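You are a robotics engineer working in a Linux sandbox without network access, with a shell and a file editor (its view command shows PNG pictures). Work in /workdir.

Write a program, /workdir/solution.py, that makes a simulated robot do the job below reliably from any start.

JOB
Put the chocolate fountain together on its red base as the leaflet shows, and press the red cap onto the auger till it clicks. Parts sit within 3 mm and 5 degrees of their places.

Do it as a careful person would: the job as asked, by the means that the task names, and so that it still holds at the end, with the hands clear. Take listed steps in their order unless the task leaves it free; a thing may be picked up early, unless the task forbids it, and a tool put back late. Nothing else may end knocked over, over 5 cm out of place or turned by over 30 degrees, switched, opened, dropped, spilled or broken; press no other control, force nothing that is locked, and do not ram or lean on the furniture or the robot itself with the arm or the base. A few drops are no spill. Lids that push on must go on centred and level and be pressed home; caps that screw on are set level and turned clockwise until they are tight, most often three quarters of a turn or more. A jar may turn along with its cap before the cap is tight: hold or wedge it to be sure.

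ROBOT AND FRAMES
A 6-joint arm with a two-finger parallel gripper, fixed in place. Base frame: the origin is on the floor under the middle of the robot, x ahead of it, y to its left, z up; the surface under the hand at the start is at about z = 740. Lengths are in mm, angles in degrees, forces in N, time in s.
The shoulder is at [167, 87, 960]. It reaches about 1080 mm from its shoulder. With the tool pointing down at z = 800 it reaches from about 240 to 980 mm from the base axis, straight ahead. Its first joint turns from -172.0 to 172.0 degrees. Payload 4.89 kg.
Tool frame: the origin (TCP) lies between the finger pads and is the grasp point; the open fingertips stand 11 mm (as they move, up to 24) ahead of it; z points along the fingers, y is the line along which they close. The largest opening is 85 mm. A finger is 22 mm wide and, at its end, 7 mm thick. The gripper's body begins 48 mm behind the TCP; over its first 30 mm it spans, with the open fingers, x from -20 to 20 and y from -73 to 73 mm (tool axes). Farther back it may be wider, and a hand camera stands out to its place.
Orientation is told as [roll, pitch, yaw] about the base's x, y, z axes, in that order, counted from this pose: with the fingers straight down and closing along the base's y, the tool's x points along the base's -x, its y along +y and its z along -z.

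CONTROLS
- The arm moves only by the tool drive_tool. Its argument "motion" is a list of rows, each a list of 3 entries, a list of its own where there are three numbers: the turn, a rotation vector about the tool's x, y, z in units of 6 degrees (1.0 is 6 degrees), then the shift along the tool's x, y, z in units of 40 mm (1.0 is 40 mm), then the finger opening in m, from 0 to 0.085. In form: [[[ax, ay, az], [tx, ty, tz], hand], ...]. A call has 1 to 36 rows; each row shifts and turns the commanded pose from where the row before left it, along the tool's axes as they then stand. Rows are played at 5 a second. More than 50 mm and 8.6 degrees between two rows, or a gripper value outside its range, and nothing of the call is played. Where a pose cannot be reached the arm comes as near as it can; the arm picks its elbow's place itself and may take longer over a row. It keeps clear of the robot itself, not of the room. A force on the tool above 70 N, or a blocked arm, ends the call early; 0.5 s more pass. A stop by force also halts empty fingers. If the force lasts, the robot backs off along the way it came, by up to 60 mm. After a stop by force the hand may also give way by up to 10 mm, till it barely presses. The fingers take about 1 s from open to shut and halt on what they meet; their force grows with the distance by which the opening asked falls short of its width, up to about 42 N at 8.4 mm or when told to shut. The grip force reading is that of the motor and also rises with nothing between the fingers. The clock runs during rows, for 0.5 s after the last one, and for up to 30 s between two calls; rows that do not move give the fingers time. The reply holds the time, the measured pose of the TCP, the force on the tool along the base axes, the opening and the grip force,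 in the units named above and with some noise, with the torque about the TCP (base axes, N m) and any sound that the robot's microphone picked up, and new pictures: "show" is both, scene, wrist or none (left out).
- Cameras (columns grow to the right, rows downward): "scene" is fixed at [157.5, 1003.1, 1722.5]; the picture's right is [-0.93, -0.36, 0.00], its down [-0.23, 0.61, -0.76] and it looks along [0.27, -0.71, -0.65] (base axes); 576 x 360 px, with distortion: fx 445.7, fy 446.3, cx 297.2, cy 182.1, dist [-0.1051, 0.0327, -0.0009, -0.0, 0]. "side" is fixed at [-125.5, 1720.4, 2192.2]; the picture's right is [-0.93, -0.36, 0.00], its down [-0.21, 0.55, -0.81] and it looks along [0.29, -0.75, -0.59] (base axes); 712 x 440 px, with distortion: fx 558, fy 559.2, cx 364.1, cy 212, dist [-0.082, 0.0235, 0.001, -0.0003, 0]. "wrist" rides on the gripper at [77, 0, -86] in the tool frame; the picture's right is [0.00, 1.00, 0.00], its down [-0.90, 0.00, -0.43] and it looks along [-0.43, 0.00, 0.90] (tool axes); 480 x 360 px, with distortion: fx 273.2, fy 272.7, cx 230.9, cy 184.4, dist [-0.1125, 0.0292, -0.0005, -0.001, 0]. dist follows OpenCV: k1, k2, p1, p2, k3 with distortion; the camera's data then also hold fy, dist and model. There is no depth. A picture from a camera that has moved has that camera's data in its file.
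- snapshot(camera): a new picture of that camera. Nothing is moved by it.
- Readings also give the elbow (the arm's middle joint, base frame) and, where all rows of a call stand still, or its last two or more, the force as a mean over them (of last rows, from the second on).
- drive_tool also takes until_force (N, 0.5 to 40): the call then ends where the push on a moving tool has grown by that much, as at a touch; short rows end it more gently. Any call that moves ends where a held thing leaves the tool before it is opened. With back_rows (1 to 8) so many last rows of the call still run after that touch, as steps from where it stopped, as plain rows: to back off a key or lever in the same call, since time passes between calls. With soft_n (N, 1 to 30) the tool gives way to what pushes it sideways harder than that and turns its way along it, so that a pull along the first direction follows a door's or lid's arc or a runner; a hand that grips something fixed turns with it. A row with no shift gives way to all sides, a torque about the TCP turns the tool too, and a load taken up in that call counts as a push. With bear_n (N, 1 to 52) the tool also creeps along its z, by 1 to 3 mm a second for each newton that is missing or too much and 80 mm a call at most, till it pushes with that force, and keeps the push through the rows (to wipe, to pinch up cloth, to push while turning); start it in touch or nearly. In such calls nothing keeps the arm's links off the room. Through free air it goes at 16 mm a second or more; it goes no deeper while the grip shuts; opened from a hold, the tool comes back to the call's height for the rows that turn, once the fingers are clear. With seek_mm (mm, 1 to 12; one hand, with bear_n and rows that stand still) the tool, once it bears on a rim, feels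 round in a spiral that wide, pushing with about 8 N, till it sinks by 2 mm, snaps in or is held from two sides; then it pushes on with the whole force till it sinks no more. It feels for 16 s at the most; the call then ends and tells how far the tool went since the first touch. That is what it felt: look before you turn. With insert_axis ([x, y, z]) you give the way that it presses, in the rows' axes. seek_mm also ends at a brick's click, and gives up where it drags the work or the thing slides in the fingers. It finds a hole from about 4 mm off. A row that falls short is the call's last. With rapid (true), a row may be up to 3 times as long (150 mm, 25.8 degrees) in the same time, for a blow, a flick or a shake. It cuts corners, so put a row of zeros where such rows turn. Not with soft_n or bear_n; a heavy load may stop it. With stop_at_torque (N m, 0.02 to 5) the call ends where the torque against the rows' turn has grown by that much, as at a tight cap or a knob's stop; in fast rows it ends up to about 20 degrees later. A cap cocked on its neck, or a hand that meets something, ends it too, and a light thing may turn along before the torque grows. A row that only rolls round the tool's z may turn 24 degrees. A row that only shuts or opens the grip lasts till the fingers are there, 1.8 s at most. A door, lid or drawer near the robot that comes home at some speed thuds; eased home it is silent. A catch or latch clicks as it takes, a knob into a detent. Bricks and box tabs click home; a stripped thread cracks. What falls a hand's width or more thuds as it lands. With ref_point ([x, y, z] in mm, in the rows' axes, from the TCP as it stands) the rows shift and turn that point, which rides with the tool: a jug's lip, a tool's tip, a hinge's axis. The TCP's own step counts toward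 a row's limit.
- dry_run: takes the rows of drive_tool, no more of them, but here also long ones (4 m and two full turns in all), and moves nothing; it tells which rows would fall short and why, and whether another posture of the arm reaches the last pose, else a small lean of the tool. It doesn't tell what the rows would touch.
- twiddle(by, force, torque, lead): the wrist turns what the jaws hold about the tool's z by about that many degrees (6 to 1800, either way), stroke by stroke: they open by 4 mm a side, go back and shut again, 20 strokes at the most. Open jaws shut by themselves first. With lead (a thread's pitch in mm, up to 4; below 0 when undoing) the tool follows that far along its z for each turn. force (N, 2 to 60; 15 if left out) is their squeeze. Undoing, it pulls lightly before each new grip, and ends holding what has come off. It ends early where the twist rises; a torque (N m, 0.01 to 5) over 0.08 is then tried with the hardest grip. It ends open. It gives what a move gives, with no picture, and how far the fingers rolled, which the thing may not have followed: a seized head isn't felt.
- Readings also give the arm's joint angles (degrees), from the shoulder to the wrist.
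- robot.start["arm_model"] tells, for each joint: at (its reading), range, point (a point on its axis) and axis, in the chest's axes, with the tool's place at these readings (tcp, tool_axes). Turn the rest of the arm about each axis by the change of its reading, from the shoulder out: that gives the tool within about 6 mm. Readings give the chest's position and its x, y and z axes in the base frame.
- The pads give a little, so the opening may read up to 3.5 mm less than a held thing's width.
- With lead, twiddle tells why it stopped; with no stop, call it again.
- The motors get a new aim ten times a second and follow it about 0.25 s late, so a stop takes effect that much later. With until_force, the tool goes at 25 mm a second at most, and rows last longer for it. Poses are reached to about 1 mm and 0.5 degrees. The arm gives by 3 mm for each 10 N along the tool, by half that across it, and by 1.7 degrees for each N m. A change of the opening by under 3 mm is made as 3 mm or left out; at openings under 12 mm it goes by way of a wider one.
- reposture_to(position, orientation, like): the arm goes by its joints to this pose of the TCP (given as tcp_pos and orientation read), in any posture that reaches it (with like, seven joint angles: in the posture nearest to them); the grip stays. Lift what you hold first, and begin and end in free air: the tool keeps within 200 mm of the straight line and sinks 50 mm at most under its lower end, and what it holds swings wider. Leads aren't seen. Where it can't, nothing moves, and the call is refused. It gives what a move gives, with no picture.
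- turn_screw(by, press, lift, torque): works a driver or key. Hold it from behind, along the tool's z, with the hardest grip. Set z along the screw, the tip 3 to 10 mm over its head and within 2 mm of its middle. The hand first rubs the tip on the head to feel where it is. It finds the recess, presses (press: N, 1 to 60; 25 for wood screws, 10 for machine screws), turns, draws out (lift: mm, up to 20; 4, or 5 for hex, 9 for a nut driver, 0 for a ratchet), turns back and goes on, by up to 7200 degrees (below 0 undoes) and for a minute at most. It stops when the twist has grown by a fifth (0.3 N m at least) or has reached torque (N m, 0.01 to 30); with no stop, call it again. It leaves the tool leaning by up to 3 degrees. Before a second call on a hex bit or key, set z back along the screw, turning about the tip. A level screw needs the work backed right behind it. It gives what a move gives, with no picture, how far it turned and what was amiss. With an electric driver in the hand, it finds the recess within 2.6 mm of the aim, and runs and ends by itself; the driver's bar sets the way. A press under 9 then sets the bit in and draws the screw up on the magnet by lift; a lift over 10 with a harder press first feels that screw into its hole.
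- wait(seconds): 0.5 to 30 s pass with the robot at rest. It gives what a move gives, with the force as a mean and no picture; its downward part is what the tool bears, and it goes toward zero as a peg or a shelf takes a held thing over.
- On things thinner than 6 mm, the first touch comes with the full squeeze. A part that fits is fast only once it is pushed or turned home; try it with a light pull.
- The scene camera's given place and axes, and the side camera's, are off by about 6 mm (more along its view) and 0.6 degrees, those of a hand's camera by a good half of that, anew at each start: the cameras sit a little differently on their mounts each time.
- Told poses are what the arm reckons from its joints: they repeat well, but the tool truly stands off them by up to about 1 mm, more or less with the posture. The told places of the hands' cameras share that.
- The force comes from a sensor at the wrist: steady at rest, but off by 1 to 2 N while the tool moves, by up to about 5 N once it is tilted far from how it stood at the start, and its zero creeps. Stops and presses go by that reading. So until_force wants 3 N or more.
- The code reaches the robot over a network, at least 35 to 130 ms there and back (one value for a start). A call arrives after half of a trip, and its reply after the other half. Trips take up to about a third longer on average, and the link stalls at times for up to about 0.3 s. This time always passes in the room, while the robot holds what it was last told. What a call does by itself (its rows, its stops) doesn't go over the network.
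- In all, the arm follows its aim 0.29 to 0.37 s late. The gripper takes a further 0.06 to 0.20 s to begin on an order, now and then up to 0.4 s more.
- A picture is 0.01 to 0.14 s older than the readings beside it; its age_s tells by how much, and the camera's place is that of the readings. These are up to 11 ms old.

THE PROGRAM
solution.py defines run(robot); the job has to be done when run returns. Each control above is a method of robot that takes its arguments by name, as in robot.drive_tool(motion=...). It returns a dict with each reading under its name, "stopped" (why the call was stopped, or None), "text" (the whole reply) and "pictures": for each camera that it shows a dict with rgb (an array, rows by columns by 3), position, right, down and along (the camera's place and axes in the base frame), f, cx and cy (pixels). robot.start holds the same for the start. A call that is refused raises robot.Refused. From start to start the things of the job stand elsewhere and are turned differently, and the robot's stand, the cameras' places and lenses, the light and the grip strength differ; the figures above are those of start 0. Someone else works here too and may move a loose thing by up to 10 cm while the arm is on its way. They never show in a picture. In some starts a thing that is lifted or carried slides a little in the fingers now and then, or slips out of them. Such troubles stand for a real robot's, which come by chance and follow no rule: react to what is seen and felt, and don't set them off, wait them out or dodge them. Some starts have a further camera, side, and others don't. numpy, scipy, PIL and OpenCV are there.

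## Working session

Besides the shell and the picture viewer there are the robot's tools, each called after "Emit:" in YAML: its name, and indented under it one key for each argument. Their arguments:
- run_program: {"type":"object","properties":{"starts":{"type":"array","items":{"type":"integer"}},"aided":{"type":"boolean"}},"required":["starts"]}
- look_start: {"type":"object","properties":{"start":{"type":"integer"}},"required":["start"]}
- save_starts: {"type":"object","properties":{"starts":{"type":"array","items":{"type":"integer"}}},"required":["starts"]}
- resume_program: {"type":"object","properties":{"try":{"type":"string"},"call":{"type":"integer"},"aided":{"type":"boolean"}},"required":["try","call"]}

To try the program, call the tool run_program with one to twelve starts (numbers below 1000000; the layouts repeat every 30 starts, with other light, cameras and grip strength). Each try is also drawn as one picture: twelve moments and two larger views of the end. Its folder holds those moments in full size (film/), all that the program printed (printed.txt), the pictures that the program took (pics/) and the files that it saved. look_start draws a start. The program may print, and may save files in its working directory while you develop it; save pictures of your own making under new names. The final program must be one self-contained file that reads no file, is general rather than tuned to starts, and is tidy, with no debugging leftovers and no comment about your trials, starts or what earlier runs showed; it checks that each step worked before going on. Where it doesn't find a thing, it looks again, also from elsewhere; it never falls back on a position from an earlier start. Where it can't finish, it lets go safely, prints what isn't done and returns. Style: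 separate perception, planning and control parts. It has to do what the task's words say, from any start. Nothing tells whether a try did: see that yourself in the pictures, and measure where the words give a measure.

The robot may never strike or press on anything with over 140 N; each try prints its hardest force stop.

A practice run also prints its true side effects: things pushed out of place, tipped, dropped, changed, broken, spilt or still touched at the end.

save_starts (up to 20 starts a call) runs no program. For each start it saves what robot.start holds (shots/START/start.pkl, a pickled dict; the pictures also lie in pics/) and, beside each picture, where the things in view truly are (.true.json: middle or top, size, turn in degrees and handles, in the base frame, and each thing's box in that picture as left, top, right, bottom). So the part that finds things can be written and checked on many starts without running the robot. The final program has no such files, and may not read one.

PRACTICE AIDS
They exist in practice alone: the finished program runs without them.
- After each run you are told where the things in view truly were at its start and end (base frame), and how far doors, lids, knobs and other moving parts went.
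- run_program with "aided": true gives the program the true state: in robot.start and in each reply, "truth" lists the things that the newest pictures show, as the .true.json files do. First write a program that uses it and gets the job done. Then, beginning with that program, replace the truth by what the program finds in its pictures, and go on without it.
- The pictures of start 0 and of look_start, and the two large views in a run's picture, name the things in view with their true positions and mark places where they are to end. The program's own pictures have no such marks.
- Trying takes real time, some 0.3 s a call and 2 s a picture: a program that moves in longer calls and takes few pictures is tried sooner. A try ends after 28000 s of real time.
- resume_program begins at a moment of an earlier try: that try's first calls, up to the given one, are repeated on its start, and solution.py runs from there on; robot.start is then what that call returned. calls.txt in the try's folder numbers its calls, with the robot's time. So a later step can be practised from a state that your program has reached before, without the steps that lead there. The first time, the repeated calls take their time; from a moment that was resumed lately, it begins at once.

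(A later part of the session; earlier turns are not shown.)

```bash
cd /workdir && cat src/30_planning.py
```

```text
# ======================================================================================
# Planning
# ======================================================================================

APPROACH = 55.0                 # length of the straight way into a grip and out of it
HOVER = 12.0                    # how far over the point of entry a part is lined up
LIFT = 40.0                     # how far a part is lifted straight off its place
TAKING_ROOM = 14.0              # by how much the fingers open wider than the part to take it
LEAVING_ROOM = 8.0              # and to leave it
PINCH = 18.0                    # how far the fingers reach past the rim of a tier's skirt
PINCHED = 7.5                   # and how far apart the skirt keeps them
FIRM_INSET = 22.0               # how far inside the board's edge the middle of the base has to stand
NUDGE = 45.0                    # the farthest that the base is moved to get there
ROW_TURN = 8.0                  # the most that one row turns the tool
SIGHT = turn(-14 * Y)           # its z is a line of sight, in the tool frame, that passes clear of the fingers


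def subdivided(path, stride):
    """The path with poses put in, no more than stride apart."""
    poses = [path[0]]
    for start, end in zip(path, path[1:]):
        travel, rotation = origin_of(end) - origin_of(start), rotation_of(inverse(start) @ end)
        count = int(np.ceil(max(np.linalg.norm(travel) / stride, np.linalg.norm(rotation) / ROW_TURN) - 1e-3))
        poses += [shift(travel * k / count) @ start @ turn(rotation * k / count) for k in range(1, count + 1)]
    return poses


def backed_off(tool, distance=APPROACH):
    return tool @ shift(-distance * Z)


class Kinematics:
    """The arm's joint angles for a tool pose, elbow up and wrist as at the start."""

    def __init__(self, start):
        model = start["arm_model"]
        point, axis = np.array(model["point"]), np.array(model["axis"])
        self.foot = start["chest position"] + point[0]
        self.limits = np.delete(model["range"], 2, axis=0) + np.array([(5, -5), (5, -5), (14, -8),
                                                                      (90, -20), (190, -10), (6, -6)])
        self.upper, self.fore = (np.linalg.norm(np.cross(point[b] - point[a], axis[1])) for a, b in ((1, 3), (3, 4)))
        self.side = (point[5] - point[0]) @ axis[1]
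        self.link = (point[5] - point[6]) @ axis[5]
        self.hand = (model["tcp"] - point[5]) @ axis[6]

    def solve(self, tool):
        """The joint angles, and the middles of the wrist's housings."""
        across, along = tool[:3, 0], axis_of(tool)
        wrist = origin_of(tool) - self.hand * along - self.foot
        pan = azimuth_of(wrist) - np.degrees(np.arcsin(min(self.side / np.hypot(*wrist[:2]), 1)))
        ahead, aside = heading(pan), heading(pan + 90)
        link = unit(np.cross(aside, along))
        end = wrist + self.link * link
        out, up = end @ ahead, end[2]
        bend = np.arccos(np.clip((out ** 2 + up ** 2 - self.upper ** 2 - self.fore ** 2)
                                 / (2 * self.upper * self.fore), -1, 1)) if out > 150 else np.pi
        lean = np.arctan2(out, up) - np.arctan2(self.fore * np.sin(bend), self.upper + self.fore * np.cos(bend))
        joints = np.degrees([np.radians(pan), lean, bend, lean + bend + np.arctan2(-link[2], -link @ ahead),
                             np.arccos(np.clip(along @ aside, -1, 1)),
                             np.arctan2(np.cross(link, across) @ along, link @ across)])
        return joints, self.foot + np.array([wrist, end, end - self.side * aside])

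    def follows(self, path):
        """Whether the arm reaches the poses, and goes through them without a joint flipping over."""
        joints = np.array([self.solve(tool)[0] for tool in path])
        return (np.all((joints > self.limits[:, 0]) & (joints < self.limits[:, 1]))
                and np.abs(np.diff(joints, axis=0)).max(initial=0) < 60)

    def attitudes(self, start, goal, count):
        """How the tool is turned at so many points from start to goal, if the joints turn evenly."""
        return [turn(pan * Z) @ turn((lean + bend - nod) * Y) @ turn((90 - swing) * X) @ TOOL_DOWN @ turn(roll * Z)
                for pan, lean, bend, nod, swing, roll in np.linspace(self.solve(start)[0], self.solve(goal)[0], count)]

    def strain(self, tool):
        """A measure of how awkward the arm's posture is."""
        _, _, bend, _, swing, roll = self.solve(tool)[0]
        return (roll / 120) ** 2 + ((swing - 90) / 60) ** 2 + (max(45 - bend, 0) / 25) ** 2


@dataclass(frozen=True, eq=False)
class Grip:
    """A way to hold a part: its body in the tool frame, and how wide it is between the pads."""

    part: Part
    load: Body
    width: float
    cost: float
    hung: np.ndarray = None    # the way down, in the tool frame, when the part was taken


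def side_grips(part, upended=False):
    """Grips across the part's axis, with the tool along that axis or slanted to it."""
    holds, flip = (part.upended, part.shape.flip) if upended else (part.holds, np.eye(4))
    for (rank, (lowest, width)), slant in product(enumerate(holds), (0, 25, 35, 45, 55, 65, 75, 90)):
        cosine, sine = np.cos(np.radians(slant)), np.sin(np.radians(slant))
        for depth, side in product((11, 7, 3), (1, -1)) if slant else [(11, 1)]:
            height = lowest + depth * cosine + FINGER_HALF_WIDTH * sine
            pose = shift(Z * (fingertip(width) - depth)) @ turn((180 - side * slant) * Y) @ shift(-height * Z) @ flip
            yield Grip(part, Body(part.shape, pose), width, rank / 2 + slant / 25 + (11 - depth) / 12 + (side < 0) / 4)


def end_grips(part):
    """Grips by the two ends, for a short part that lies where its sides can't be reached."""
    width = part.shape.height
    for offset, depth in product((0, 4, -4, 8, -8), (7, 3)):
        pose = shift((offset, 0, fingertip(width) - depth)) @ turn(90 * X) @ shift(-part.shape.middle)
        for flip in (0, 180):
            yield Grip(part, Body(part.shape, turn(flip * Z) @ pose), width, 1 + abs(offset) / 6 + (7 - depth) / 6)


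def skirt_grips(part):
    """Grips with one finger inside a tier's skirt and one outside, for a tier that lies upside down."""
    pose = shift(Z * (fingertip(PINCHED) - PINCH)) @ turn((part.skirt - 90) * X) @ shift(-part.shape.radius * Y)
    return [Grip(part, Body(part.shape, turn(flip * Z) @ pose), PINCHED, 2) for flip in (0, 180)]


def all_grips(part):
    return [*side_grips(part), *side_grips(part, upended=True),
            *(end_grips(part) if part is CAP else skirt_grips(part) if part.skirt else ())]


def lowest_point(body):
    return body.skin[body.skin[:, 2].argmin()]


def toppled(body):
    """A tier as it comes to rest when it is let go standing on its edge."""
    swing = -angle_between(body.axis, Z) * heading(azimuth_of(body.axis) + 90)
    return body.moved(turn(swing, lowest_point(body)))


def withdrawal(grip, tool):
    """The poses by which the opened fingers leave a part; a pinched tier is let down on the lower finger."""
    if grip.width != PINCHED:
        return [backed_off(tool)]
    body = grip.load.moved(tool)
    ahead = heading(azimuth_of(body.axis))
    rim = lowest_point(body) - 2 * body.shape.radius * ahead + 32 * Z
    lowered = aligned(tool, unit(ahead - 0.7 * Z), rim) @ shift((PINCH - fingertip(PINCHED)) * Z)
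    return [lowered, backed_off(lowered)]


@dataclass(frozen=True, eq=False)
class Move:
    """A tool pose at which a part is taken or left, the pose in free air from which the hand
    comes, and the one to which it goes on."""

    grip: Grip
    before: np.ndarray
    tool: np.ndarray
    after: np.ndarray
    cost: float


class Planner:
    """Chooses viewpoints, grips and routes that the arm reaches and that keep clear of the scene."""

    def __init__(self, start, scene, mount):
        self.kinematics, self.scene, self.mount = Kinematics(start), scene, mount

    def clearance(self, tool, opening, things, load=None):
        """The least distance (up to 50) of the hand, the wrist and the load from the things."""
        boxes = np.concatenate([finger_boxes(opening), HAND_BOXES])
        housings, to_tool, least = self.kinematics.solve(tool)[1], inverse(tool), 50.0
        for thing in things:
            if np.linalg.norm(thing.middle - housings, axis=1).min() < thing.extent + HOUSING_RADIUS + least:
                least = min(least, np.linalg.norm(thing.skin[:, None] - housings, axis=2).min() - HOUSING_RADIUS)
            points = mapped(to_tool, thing.skin)
            near = points[(np.abs(points - (20, 0, -85)) < np.array([85, 75, 115]) + least).all(1)][:, None]
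            gaps = np.maximum(np.maximum(boxes[:, 0] - near, near - boxes[:, 1]), 0)
            least = np.sqrt((gaps ** 2).sum(2).min(initial=max(least, 0) ** 2))
            if load:
                near = points[np.linalg.norm(points - load.middle, axis=1) < load.extent + least]
                least = load.shape.distance(mapped(inverse(load.pose), near)).min(initial=least)
        return least

    def headroom(self, tool, opening, load=None):
        """The least height of the hand, the wrist and the load over the board or the table."""
        boxes = np.concatenate([finger_boxes(opening), HAND_BOXES])
        corners = [np.where(upper, boxes[:, 1], boxes[:, 0]) for upper in product((False, True), repeat=3)]
        points = np.concatenate([mapped(tool, np.concatenate(corners + ([load.skin] if load else []))),
                                 self.kinematics.solve(tool)[1] - HOUSING_RADIUS * Z])
        return (points[:, 2] - self.scene.ground(points)).min() - self.scene.clutter

    def leeway(self, tool, opening, things, load=None):
        return np.array([self.clearance(tool, opening, things, load), self.headroom(tool, opening, load)])

    def route(self, start, goal, opening, things, load=None):
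        """A clear path from start to goal, as low as may be, or None."""
        ends = np.array([self.leeway(tool, opening, things, load) for tool in (start, goal)])
        ends -= 0.2 * np.abs(ends)

        def is_clear(tool, growth, ample):
            away = np.linalg.norm([origin_of(tool - start), origin_of(tool - goal)], axis=1, keepdims=True)
            return np.all(self.leeway(tool, opening, things, load) >= np.minimum((ends + growth * away).min(0), ample))

        attitudes = self.kinematics.attitudes(start, goal, 4)
        rises, draws = (None, 0, 40, 80, 130, 190, 260), (0, 0.12, 0.25)
        for margins, rise, draw in product(((0.15, 30), (0, 30), (0, 8)), rises, draws):
            above = [origin_of(tool) * (1 - draw, 1 - draw, 1) for tool in (start, goal)]
            if rise is not None:
                above = [np.array([x, y, max(start[2, 3], goal[2, 3]) + rise]) for x, y, _ in above]
            path = [start, *(shift(point) @ axes for point, axes in zip(np.linspace(*above, 4), attitudes)), goal]
            poses = subdivided(path, 20.0)[1:]
            if self.kinematics.follows(poses or [goal]) and all(is_clear(tool, *margins) for tool in poses):
                return path[1:]
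        return None

    def viewpoints(self, target, way, distance, things, spin=0):
        """Tool poses from which the camera sees the target from about that way and that far, best first."""
        options = []
        swings = [(0, 0), *product((10, 20, 32), range(0, 360, 45))]
        for (swing, azimuth), scale, twist in product(swings, (1, 1.25, 0.85), (0, 40, -40, 90, -90)):
            options.append((swing / 10 + abs(scale - 1) * 5 + abs(twist) / 80, swing, azimuth, scale, twist))
        for _, swing, azimuth, scale, twist in sorted(options):
            towards = axis_of(aligned(np.eye(4), way) @ leaning(azimuth, swing))
            tool = aligned(turn((azimuth_of(target) + spin + twist) * Z) @ TOOL_DOWN, -towards) @ inverse(SIGHT)
            eye = target + towards * distance * scale
            tool = shift(eye - mapped(tool, origin_of(self.mount.pose))) @ tool
            if self.kinematics.follows([tool]) and self.leeway(tool, FULL_OPENING, things).min() > 25:
                yield tool

    def vantage_points(self, view, hover, load):
        """Tool poses about hover, those first from which most of the fountain shows past the load."""
        def showing(tool):
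            return sum(len(view.seen_from(tool).trace(body, 5.0, [load.moved(tool)])[0]) for body in self.scene.stack)

        offsets = ((0, 0, -110), (-110, 0, -70), (-40, 150, -110), (-40, -150, -110))
        return sorted((hover @ shift(offset) for offset in offsets), key=showing, reverse=True)

    def best_move(self, grip, body, course, room, limit):
        """The cheapest move at the body, if any costs less than limit; course(tool) gives its free-air poses."""
        square = shift(origin_of(body.pose)) @ turn(azimuth_of(body.axis) * Z) @ turn(angle_between(body.axis, Z) * Y)
        moves = []
        for spin in range(0, 360, 15):
            tool = square @ turn(spin * Z) @ inverse(grip.load.pose)
            before, after = course(tool)
            if tool[2, 2] < 0.1 and self.kinematics.follows([before, tool, after]):
                moves.append(Move(grip, before, tool, after, max(map(self.kinematics.strain, (before, tool, after)))))
        best, things, opening = None, self.scene.things(grip.part), grip.width + room
        for move in sorted(moves, key=lambda move: move.cost):
            if move.cost >= limit:
                break
            gap = min(self.headroom(move.tool, grip.width), self.headroom(move.tool, opening))
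            if gap < 1 or self.clearance(move.tool, opening, [body]) < 1:
                continue
            cost = move.cost + 2 / gap
            for tool in [move.tool, *subdivided([move.before, move.tool, move.after], 25.0)]:
                if cost < limit:
                    gap = self.clearance(tool, opening, things)
                    cost = max(cost, move.cost + 10 / gap) if gap > 1.5 else np.inf
            if cost < limit:
                best, limit = replace(move, cost=cost), cost
        return best

    def taking(self, grip, lift, limit=np.inf):
        body = self.scene.parts[grip.part]
        return self.best_move(grip, body, lambda tool: (backed_off(tool), shift(lift) @ tool), TAKING_ROOM, limit)

    def leaving(self, grip, goal, rise, limit=np.inf):
        return self.best_move(grip, goal, lambda tool: (shift(rise) @ tool, withdrawal(grip, tool)[-1]), LEAVING_ROOM, limit)

    def transfer(self, part, grips, goals, rise):
        """The best move that takes the part such that it can then be left at one of the goals, and that goal."""
        best, limit = (None, None), np.inf
        for grip in sorted(grips, key=lambda grip: grip.cost):
            take = grip.cost < limit and self.taking(grip, self.lift_of(part), limit - grip.cost)
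            for goal in goals if take else ():
                leave = self.leaving(grip, goal, rise, limit - grip.cost - take.cost)
                if leave:
                    best, limit = (take, goal), grip.cost + take.cost + leave.cost
        return best

    def installing(self, part):
        """The best move that takes the part such that it can be put on, or None."""
        goal = self.scene.place_of(part)
        return self.transfer(part, side_grips(part), [goal], goal.axis * (part.entry + HOVER))[0]

    def lift_of(self, part):
        """The straight way by which the part comes clear."""
        if self.scene.is_on_fountain(part):
            return self.scene.place_of(part).axis * max(part.entry + HOVER - self.scene.misfit(part)[1], HOVER)
        return LIFT * Z

    def free_spots(self, part):
        """Places on the board, well apart, the roomiest first."""
        spots = mapped(self.scene.board.pose, lattice((80, 300, 0), 20.0) + BOARD_THICKNESS * Z)
        others = np.concatenate([thing.skin[::5] for thing in self.scene.things(part)])
        room = np.linalg.norm((spots[:, None] - others)[..., :2], axis=2).min(1)
        way = np.linalg.norm(spots - self.scene.parts[part].middle, axis=1)
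        return spots[np.argsort(way / 10 - np.minimum(room, 120))][:60:20]

    def resting_places(self, part, tilts):
        """Where and how the part may be left on the board."""
        for tilt, spot in product(tilts, self.free_spots(part)):
            for azimuth in range(0, 360, 45 if tilt else 360):
                body = Body(part.shape, leaning(azimuth_of(spot) + azimuth, tilt) @ shift(-part.shape.middle))
                yield body.moved(shift(spot - lowest_point(body) * Z))

    def laying_out(self, part):
        """A move that takes a part which can't be put on from where it lies, and a better place for it."""
        for tilt in part.rests:
            move, goal = self.transfer(part, all_grips(part), list(self.resting_places(part, [tilt])), LIFT * Z)
            if move:
                return move, goal
        return None, None

    def firm_place(self):
        """A level place for the base, near by and away from the board's edge; None if it stands so already."""
        def footing(points):
            inset = self.scene.inset(points)
            return np.maximum(inset, FIRM_INSET - BASE_SHAPE.radius - inset)

        base = self.scene.parts[BASE]
        foot = origin_of(base.pose)
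        if footing(foot) > FIRM_INSET and angle_between(base.axis, Z) < 2:
            return None
        spots = base.middle + lattice((NUDGE, NUDGE, 0), 2.0)
        spots[:, 2] = self.scene.ground(spots)
        others = np.concatenate([thing.skin[::3] for thing in self.scene.things(BASE)])
        room = np.linalg.norm((spots[:, None] - others)[..., :2], axis=2).min(1) - BASIN_SHAPE.radius
        way = np.linalg.norm((spots - base.middle)[:, :2], axis=1)
        merit = np.minimum(footing(spots), 2 * FIRM_INSET) + 3 * np.minimum(room, 10) - way / 10
        return replace(base, pose=aligned(base.pose, Z, spots[np.where(way <= NUDGE, merit, -np.inf).argmax()]))
```

```bash
cd /workdir && cat src/40_control.py src/50_job.py
```

```text
# ======================================================================================
# Control
# ======================================================================================

FAST, SLOW, GUARDED, CREEP = 44.0, 10.0, 4.0, 2.0    # mm a row
TOUCH = 5.0                                          # the push at which a guarded move stops
MAX_ROWS = 36


class Setback(Exception):
    """A step has not worked, and may be tried again."""


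class Arm:
    """Drives the tool along paths and keeps track of the commanded pose."""

    def __init__(self, robot):
        self.robot, self.reading = robot, robot.start
        self.aim, self.opening, self.clicked = self.tool, FULL_OPENING, False
        picture = robot.start["pictures"]["wrist"]
        axes = Rotation.from_matrix(np.array([picture[name] for name in ("right", "down", "along")]).T).as_matrix()
        self.mount = Mount(inverse(self.tool) @ frame(axes, picture["position"]))

    @property
    def tool(self):
        axes = Rotation.from_euler("xyz", self.reading["orientation"], degrees=True).as_matrix()
        return frame(axes, self.reading["tcp_pos"]) @ TOOL_DOWN

    @property
    def width(self):
        return self.reading["grip_width"]

    def drive(self, path=(), stride=FAST, rest=0, show="none", **options):
        """Follow the path, then stand still for some rows; tells whether it went without a stop."""
        poses = subdivided([self.aim, *path], stride)
        poses += [poses[-1]] * rest
        while len(poses) > 1:
            part, poses = poses[:MAX_ROWS + 1], poses[MAX_ROWS:]
            steps = [inverse(start) @ end for start, end in zip(part, part[1:])]
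            rows = [[(rotation_of(step) / 6).tolist(), (origin_of(step) / 40).tolist(), self.opening / 1000]
                    for step in steps]
            try:
                self.reading = self.robot.drive_tool(motion=rows, show=show if len(poses) <= 1 else "none", **options)
            except self.robot.Refused as refusal:
                raise Setback(f"a move was refused ({refusal})") from refusal
            self.clicked |= any(sound in str(self.reading.get("heard")) for sound in ("snap", "click"))
            self.settle(part)
            if self.reading["stopped"]:
                return False
        return True

    def settle(self, poses):
        """Work out where the commanded pose has come to lie on the poses just played."""
        tool, self.aim = self.tool, poses[-1]
        if self.reading["stopped"]:
            self.aim = min(subdivided(poses, 0.2), key=lambda pose: np.linalg.norm(origin_of(pose - tool)))
        off = inverse(self.aim) @ tool
        if np.linalg.norm(origin_of(off)) > 1.2 or np.linalg.norm(rotation_of(off)) > 0.5:
            self.aim = tool

    def touch(self, goal, stride=CREEP, force=TOUCH):
        """Go straight towards goal; tells whether something was met."""
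        return not self.drive([goal], stride, until_force=force)

    def feel(self, way):
        """Feel round for the hole that the held part has missed, pushing along way."""
        self.drive(rest=4, bear_n=9, seek_mm=4, insert_axis=(way @ self.aim[:3, :3]).tolist())
        self.drive([shift(-6 * way) @ self.aim], GUARDED)

    def set_fingers(self, opening):
        self.opening = min(opening, FULL_OPENING)
        self.drive(rest=3)

    def look(self, path=()):
        """Follow the path and take a picture at its end; None if the arm was stopped."""
        if self.drive(path, rest=3, show="wrist"):
            return View(self.reading["pictures"]["wrist"], self.tool, self.width, self.mount)
        return None


class Pilot:
    """Takes the hand, and what it holds, about by clear ways."""

    def __init__(self, arm, scene, planner):
        self.arm, self.scene, self.planner, self.grip = arm, scene, planner, None

    @property
    def obstacles(self):
        return self.scene.things(self.grip.part) if self.grip else self.scene.things()

    def route_to(self, tool, opening=None):
        load, width = (self.grip.load, self.grip.width) if self.grip else (None, opening or self.arm.opening)
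        return self.planner.route(self.arm.aim, tool, width, self.obstacles, load)

    def look_from(self, path):
        if path is None:
            raise Setback("there is no clear way for the arm")
        view = self.arm.look(path)
        if view is None:
            raise Setback("the arm was stopped on its way")
        return view

    def look_at(self, target, way, distance, spin=0, body=None):
        """A picture of the target, if possible from a place where no other thing hides the body."""
        if self.planner.clearance(self.arm.aim, FULL_OPENING, self.obstacles) > 8:
            self.arm.opening = FULL_OPENING
        others = [thing for thing in self.obstacles if body and np.hypot(*(thing.middle - body.middle)[:2]) > 15]
        for blockers in (others, []):
            for tool in self.planner.viewpoints(target, way, distance, self.obstacles, spin):
                eye = origin_of(tool @ self.arm.mount.pose)
                if not any(thing.hides(body.point(body.shape.height)[None], eye)[0] for thing in blockers):
                    path = self.route_to(tool)
                    if path:
                        return self.look_from(path)
        raise Setback("there is no place to look from")


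# ======================================================================================
# The job: looking
# ======================================================================================

WORK_AREAS = ((700, 100), (620, -200), (620, 380), (480, 100))
# Looks at the board: the place on it, and the bearing and slant of the camera from there.
OVERVIEW = tuple((ahead, side * aside, 180, 14) for ahead, side in ((-70, 1), (110, -1)) for aside in (-290, 0, 290))
WIDE_VIEW = ((-200, -430, 135, 25), (-200, -140, 90, 25), (-200, 140, 270, 25), (-200, 430, 225, 25),
             (140, 480, 240, 25), (160, 160, 120, 35), (160, -160, 240, 35), (140, -480, 120, 25))
# Looks at the base: the bearing and slant of the camera, and the twist of the hand.
CALIBRATION_LOOKS = ((180, 30, 0), (110, 25, 70), (30, 12, 135), (0, 0, 0), (250, 28, -70), (200, 10, -135))


class Surveyor:
    """Takes the pictures by which the scene is learnt and kept up to date."""

    def __init__(self, pilot):
        self.pilot, self.scene = pilot, pilot.scene
        self.last_seen = {}    # where the parts were that have gone since
        self.misses = 0        # how many close looks in a row have not shown their part

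    def overview(self, looks):
        board = self.scene.board.pose
        return [self.pilot.look_at(mapped(board, np.array([ahead, aside, 0])), axis_of(leaning(bearing, slant)), 420)
                for ahead, aside, bearing, slant in looks]

    def views_round(self, point, bearings, slant, distance):
        return [self.pilot.look_at(point, axis_of(leaning(azimuth_of(point) + bearing, slant)), distance)
                for bearing in bearings]

    def close_views(self, body):
        """Two pictures from close by; after a miss they are taken from other sides."""
        home = heading(azimuth_of(body.middle) + (180, 130, 230)[self.misses % 3])
        if abs(body.axis[2]) < 0.3:
            ways = [Z + side * body.axis + 0.3 * home * bool(self.misses) for side in (0.7, -0.7)]
        else:
            middle = unit(Z + body.axis * np.sign(body.axis[2]) + 0.4 * home)
            ways = [middle + side * np.cross(Z, home) for side in (0.42, -0.42)]
        ways.sort(key=lambda way: -way @ (origin_of(self.pilot.arm.aim) - body.middle))
        return [self.pilot.look_at(body.middle, unit(way), 150 + 1.2 * body.extent, body=body) for way in ways]

    def survey(self):
        """Find the board, the leaflet and the parts."""
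        scene, views = self.scene, []
        for x, y in WORK_AREAS:
            views += self.views_round(np.array([x, y, TABLE_Z]), [180], 20, 560)
            if scene.find_board(views, (x, y)):
                break
        else:
            raise Setback("the board is not to be seen")
        views = []
        for looks in (OVERVIEW, WIDE_VIEW):
            if BASE not in scene.parts:
                views += self.overview(looks)
                scene.find_furniture(views)
                scene.search(BASE, views)
        if BASE not in scene.parts:
            raise Setback("the base is not to be seen")
        self.calibrate()
        scene.find_furniture(views)
        for part in SEARCH_ORDER:
            scene.search(part, views)
        if AUGER in scene.parts:
            scene.fixtures[PEG_SHAPE] = Body(PEG_SHAPE, scene.parts[AUGER].pose)
        if len(scene.parts) < len(ORDER):
            scene.update(views + self.overview(WIDE_VIEW))
        scene.clutter = 0.0

    def calibrate(self):
        """Look at the base with the hand turned in many ways, and so learn how the camera sits."""
        scene, mount = self.scene, self.pilot.arm.mount
        base, told = scene.parts[BASE], mount.pose
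        views = [self.pilot.look_at(base.point(60), axis_of(leaning(azimuth_of(base.middle) + bearing, slant)), 270, twist)
                 for bearing, slant, twist in CALIBRATION_LOOKS]
        others = scene.things(BASE)
        rough = best_matches([base], views, lattice((9, 9, 9), 3.0), 3.0)
        base = fit(rough, views, others, reaches=(10, 8, 6, 4, 4, 3, 2, 2, 1.5, 1.5), calibrate=True)[0]
        supports = [support_in(view, base, others) for view in views]
        log('calibrated', origin_of(mount.pose), base.middle, angle_between(base.axis, Z), np.array(supports))
        log('MOUNT', mount.pose.tolist())
        if min(supports) < SEEN:
            mount.pose = told
            del scene.parts[BASE]
            raise Setback("the base did not keep still for the calibration")
        scene.parts[BASE] = base
        scene.stand_upright()

    def lose(self, part, place):
        """Note that the part is no longer at the place where it was."""
        self.last_seen.setdefault(part, place)
        if part is not BASE:
            del self.scene.parts[part]

    def inspect(self, part):
        """Measure the part from close by; gives the views."""
        if part not in self.scene.parts:
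            self.misses += 2
            raise Setback(f"the {part.name} is not to be found")
        views = self.close_views(self.scene.parts[part])
        if not self.scene.measure(part, views):
            self.misses += 1
            self.lose(part, self.scene.parts[part].middle)
            raise Setback(f"the {part.name} is not where it was")
        self.misses = 0
        self.last_seen.pop(part, None)
        return views

    def take_stock(self):
        """Look over the table anew, and after repeated misses from more sides."""
        scene, views = self.scene, []
        scene.clutter = max((part.shape.height for part in ORDER if part not in scene.parts), default=0.0)
        for place in self.last_seen.values():
            views += self.views_round(np.array([*place[:2], BOARD_Z]), (120, 240), 20, 380)
        views += self.overview(OVERVIEW)
        if self.misses > 1:
            views += self.overview(WIDE_VIEW) + self.views_round(scene.stack[0].point(90), (90, 180, 270), 50, 330)
        scene.update(views)
        scene.clutter = 0.0
        scene.follow_stack(self.close_views(scene.stack[-1]), scene.things(*scene.built), reach=6)


# ======================================================================================
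# The job: handling
# ======================================================================================

HOME = 2.0    # the gap over its place at which a part is down


class Fitter:
    """Takes the parts, and puts them on the fountain or back on the board."""

    def __init__(self, pilot, surveyor):
        self.pilot, self.surveyor = pilot, surveyor
        self.arm, self.scene, self.planner = pilot.arm, pilot.scene, pilot.planner

    @property
    def grip(self):
        return self.pilot.grip

    @property
    def holding(self):
        return abs(self.arm.width - self.grip.width) < 4

    @property
    def held(self):
        return self.grip.load.moved(self.arm.tool)

    def take(self, move, views):
        """Grip a part and lift it."""
        arm, scene, grip = self.arm, self.scene, move.grip
        planned, others = scene.parts[grip.part], scene.things(grip.part)
        path = self.pilot.route_to(move.before, max(arm.opening, grip.width + TAKING_ROOM))
        arm.opening = grip.width + TAKING_ROOM
        view = self.pilot.look_from(path)
        body = fit([planned], [*views, view], others)[0]
        support = support_in(view, body, others)
        log('pre-grasp', support, body.middle - planned.middle, 'slant', grip.load.axis, move.cost)
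        if support < min(0.8 * SEEN, 0.6 * planned.support):
            self.surveyor.lose(grip.part, planned.middle)
            raise Setback(f"the {grip.part.name} has moved")
        scene.parts[grip.part] = body
        tool = shift(body.middle - planned.middle) @ move.tool
        arm.touch(tool, GUARDED)
        if np.linalg.norm(origin_of(arm.tool - tool)) < 3:
            arm.set_fingers(0)
        if arm.opening or abs(arm.width - grip.width) > 3:
            arm.set_fingers(grip.width + TAKING_ROOM)
            arm.drive([move.before], SLOW)
            raise Setback(f"the fingers did not close on the {grip.part.name}")
        self.pilot.grip = replace(grip, load=centred(body.moved(inverse(arm.tool)), grip.load), hung=-arm.tool[2, :3])
        if not arm.drive([shift(origin_of(move.after - move.tool)) @ arm.aim], SLOW):
            raise Setback(f"the {grip.part.name} did not come up")

    def check_load(self, view):
        """See how the load sits in the fingers; tells whether the view shows that."""
        if not self.holding:
            raise Setback(f"the {self.grip.part.name} has slipped out")
        load = held_body(view, self.grip.load, self.grip.hung, self.pilot.obstacles)
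        if load:
            log('load', load.middle - self.grip.load.middle, angle_between(load.axis, self.grip.load.axis))
            self.pilot.grip = replace(self.grip, load=load)
        return load is not None

    def tool_for(self, goal):
        """The tool pose, turned the least from the present one, that puts the load at goal."""
        load = self.grip.load.pose
        return aligned(self.arm.aim @ load, goal.axis, origin_of(goal.pose)) @ inverse(load)

    def release(self, body):
        """Let go of the load, which then stands as body."""
        arm, grip = self.arm, self.grip
        arm.set_fingers(grip.width + LEAVING_ROOM)
        self.scene.parts[grip.part], self.pilot.grip = body, None
        if grip.width == PINCHED:
            arm.opening = 30.0
        arm.drive(withdrawal(grip, arm.aim), SLOW)

    def set_down(self, goal):
        """Lower the load, which hangs over goal, until it stands, and let go of it."""
        self.check_load(self.pilot.look_from([]))
        tool = self.tool_for(goal)
        if not self.arm.drive([shift(max(self.held.middle[2] - goal.middle[2], HOVER) * Z) @ tool], SLOW):
            raise Setback("the arm was stopped on its way")
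        self.arm.touch(shift(-np.clip(self.planner.headroom(tool, self.grip.width), 5, 12) * Z) @ tool, GUARDED)
        body = replace(self.held, shape=self.grip.part.shape)
        self.release(toppled(body) if self.grip.part.skirt else body)

    def carry_to(self, goals):
        """Set the load down at the first of the goals that it can be brought to."""
        for goal in goals:
            move = self.planner.leaving(self.grip, goal, LIFT * Z)
            path = move and self.pilot.route_to(move.before)
            if path:
                self.pilot.look_from(path)
                return self.set_down(goal)
        raise Setback(f"there is no place for the {self.grip.part.name}")

    def free_hand(self):
        """Put back what is still held, or note where it has slipped out."""
        self.arm.drive(rest=3)
        part = self.grip.part
        if not self.holding:
            log('DROPPED at', self.held.middle)
            self.surveyor.lose(part, self.held.middle)
            self.pilot.grip = None
        elif part is BASE:
            self.set_down(self.scene.parts[BASE])
        else:
            home = self.scene.parts[part]
            stood_free = self.scene.misfit(part)[0] > BASIN_SHAPE.radius and home.axis[2] > 0.9
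            self.carry_to([*([home] if stood_free else []), *self.planner.resting_places(part, part.rests)])

    def let_go(self):
        """As a last resort, lower the load where it is until it rests on something, and open the fingers."""
        self.arm.touch(shift((TABLE_Z - self.held.skin[:, 2].min()) * Z) @ self.arm.aim, GUARDED)
        self.release(self.held)

    def confirm_stack(self, view, hover):
        """Check that the fountain is under the load, with a look from farther off if need be."""
        if self.scene.follow_stack([view], [self.held], slack=1.8):
            return
        path = next(filter(None, map(self.pilot.route_to, self.planner.vantage_points(view, hover, self.grip.load))), None)
        if not self.scene.follow_stack([self.pilot.look_from(path)], [self.held], reach=6, slack=1.8):
            raise Setback("the fountain is not where it was")

    def line_up(self):
        """Bring the load over its place on the fountain."""
        part = self.grip.part
        for attempt in range(4):
            goal = self.scene.place_of(part)
            rise = goal.axis * (part.entry + HOVER)
            move = self.planner.leaving(self.grip, goal, rise)
            if move is None:
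                raise Setback(f"the {part.name} can't be put on as it is held")
            view = self.pilot.look_from(self.pilot.route_to(move.before))
            if not self.check_load(view):
                raise Setback(f"the {part.name} has turned in the fingers")
            if attempt == 0:
                self.confirm_stack(view, move.before)
            hover = shift(rise) @ self.tool_for(self.scene.place_of(part))
            off = inverse(self.arm.aim) @ hover
            log('hover', move.cost, origin_of(off), rotation_of(off))
            if np.linalg.norm(origin_of(off)) < 8 and np.linalg.norm(rotation_of(off)) < 4:
                self.arm.drive([hover], SLOW)
                return
        raise Setback(f"the {part.name} keeps slipping")

    def lower(self):
        """Lower the load down the fountain's axis; tells whether it got to its place."""
        arm, part = self.arm, self.grip.part
        goal = self.scene.place_of(part)

        def gap():
            return (origin_of(self.held.pose) - origin_of(goal.pose)) @ goal.axis

        def push(force):
            met = arm.touch(shift(-(gap() + 5 + force / 2) * goal.axis) @ arm.aim, GUARDED, force)
            log('gap', gap(), met)
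            return met and self.holding

        if not push(TOUCH) or gap() > HOME and not push(2 * TOUCH):
            return False
        if gap() > part.guided:
            self.check_load(self.pilot.look_from([]))
        if gap() > part.guided:
            arm.feel(-goal.axis)
            return push(TOUCH) and gap() < part.guided
        return True

    def put_on(self):
        """Put the load on the fountain; if it slips out on its way down, it may well fall into its place."""
        part = self.grip.part
        for _ in range(3):
            self.line_up()
            hover, self.arm.clicked = self.arm.aim, False
            if self.lower() or not self.holding:
                return self.release(self.scene.place_of(part))
            self.arm.drive([hover], SLOW)
        raise Setback(f"the {part.name} does not go on")

    def press_cap(self):
        """Press on the cap with the shut fingertips, harder and harder, until it clicks."""
        arm, cap = self.arm, self.scene.parts[CAP]
        top = cap.point(CAP_SHAPE.height + fingertip(0))
        tool = aligned(turn(azimuth_of(top) * Z) @ TOOL_DOWN, -cap.axis, top)
        path = self.pilot.route_to(backed_off(tool, 30))
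        arm.opening = 0
        if not self.scene.follow_stack([self.pilot.look_from(path)], [], slack=np.inf):
            raise Setback("the fountain is not where it was")
        if arm.touch(backed_off(tool, -8), CREEP):
            for force in (15, 25, 35, 44, 52):
                if not arm.clicked:
                    arm.drive(rest=8, bear_n=force)
        arm.drive([backed_off(tool, 60)], SLOW)
        if not arm.clicked:
            raise Setback("the cap has not clicked")


# ======================================================================================
# The job: its steps
# ======================================================================================

SETBACKS = 6    # after so many in one step the job is given up
ROUNDS = 10     # and after so many goes at one step


class Job:
    def __init__(self, robot):
        self.arm, self.scene = Arm(robot), Scene()
        self.planner = Planner(robot.start, self.scene, self.arm.mount)
        self.pilot = Pilot(self.arm, self.scene, self.planner)
        self.surveyor = Surveyor(self.pilot)
        self.fitter = Fitter(self.pilot, self.surveyor)
        self.surveyed = self.in_doubt = self.checked = False
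        self.nudges = 0

    def survey(self):
        self.surveyor.survey()
        self.surveyed = True

    def level_base(self):
        """Stand the base, which is perched on the board's edge, firmly on the board."""
        views = self.surveyor.inspect(BASE)
        self.scene.stand_upright()
        goal = self.planner.firm_place()
        move = goal and self.planner.taking(next(side_grips(BASE)), HOVER * Z)
        self.nudges += 1
        if move:
            log('LEVEL', origin_of(goal.pose), self.scene.inset(origin_of(self.scene.parts[BASE].pose)), self.scene.inset(origin_of(goal.pose)))
            self.fitter.take(move, views)
            self.fitter.set_down(goal)
            self.surveyor.inspect(BASE)
            self.scene.stand_upright()

    def install(self):
        """Look at the next part: count it in if it is in its place, else bring it there."""
        scene, part = self.scene, self.scene.next_part
        views = self.surveyor.inspect(part)
        log('misfit', part.name, np.array(scene.misfit(part)))
        if scene.is_seated(part):
            return scene.add_to_stack(part)
        move = self.planner.installing(part)
        if move:
            self.fitter.take(move, views)
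            return self.fitter.put_on()
        move, goal = self.planner.laying_out(part)
        if not move:
            raise Setback(f"the {part.name} is out of the fingers' reach")
        log('LAY OUT', goal.middle, goal.axis)
        self.fitter.take(move, views)
        self.fitter.carry_to([goal])

    def check(self):
        """See that the fountain stands with the cap on it, and take the hand away."""
        self.surveyor.misses = 0
        views = self.surveyor.close_views(self.scene.parts[CAP])
        if not (self.scene.measure(CAP, views) and self.scene.is_seated(CAP)):
            self.scene.built.pop()
            raise Setback("the cap is not in its place")
        log('final', np.array(self.scene.misfit(CAP)))
        self.checked = True

    def next_step(self):
        """What is to be done next, in words and as a function; None when the job is done."""
        part = self.scene.next_part
        if not self.surveyed:
            return "finding the parts", self.survey
        if part is BASIN and self.nudges < 3 and self.planner.firm_place():
            return "standing the base level", self.level_base
        if part:
            return f"putting on the {part.name}", self.install
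        if not self.arm.clicked:
            return "pressing the cap home", self.fitter.press_cap
        return None if self.checked else ("checking the fountain", self.check)

    def recover(self):
        """After a setback: get the hand free, and see how things stand."""
        if self.pilot.grip:
            self.fitter.free_hand()
        if self.surveyed:
            self.surveyor.take_stock()
        self.in_doubt = False

    def give_up(self, task, reason):
        """Let go safely, and tell what is left."""
        for way_out in (self.fitter.free_hand, self.fitter.let_go):
            with suppress(Setback):
                if self.pilot.grip:
                    way_out()
        left = [part.name for part in ORDER if part not in self.scene.built]
        print(f"Not done: gave up {task}, as {reason}. Not in place: {', '.join(left) or 'nothing'}.",
              "" if self.arm.clicked and not left else "The cap is not pressed home.")

    def run(self):
        rounds, setbacks, reason = Counter(), Counter(), "it does not stay so"
        while step := self.next_step():
            task, work = step
            if rounds[task] == ROUNDS or setbacks[task] == SETBACKS:
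                return self.give_up(task, reason)
            try:
                if self.in_doubt:
                    self.recover()
                else:
                    rounds[task] += 1
                    work()
            except Setback as setback:
                log('SETBACK', setback)
                self.in_doubt, reason = True, setback
                setbacks[task] += 1
        print("The fountain is put together, and its cap has clicked home.")


def run(robot):
    Job(robot).run()
```

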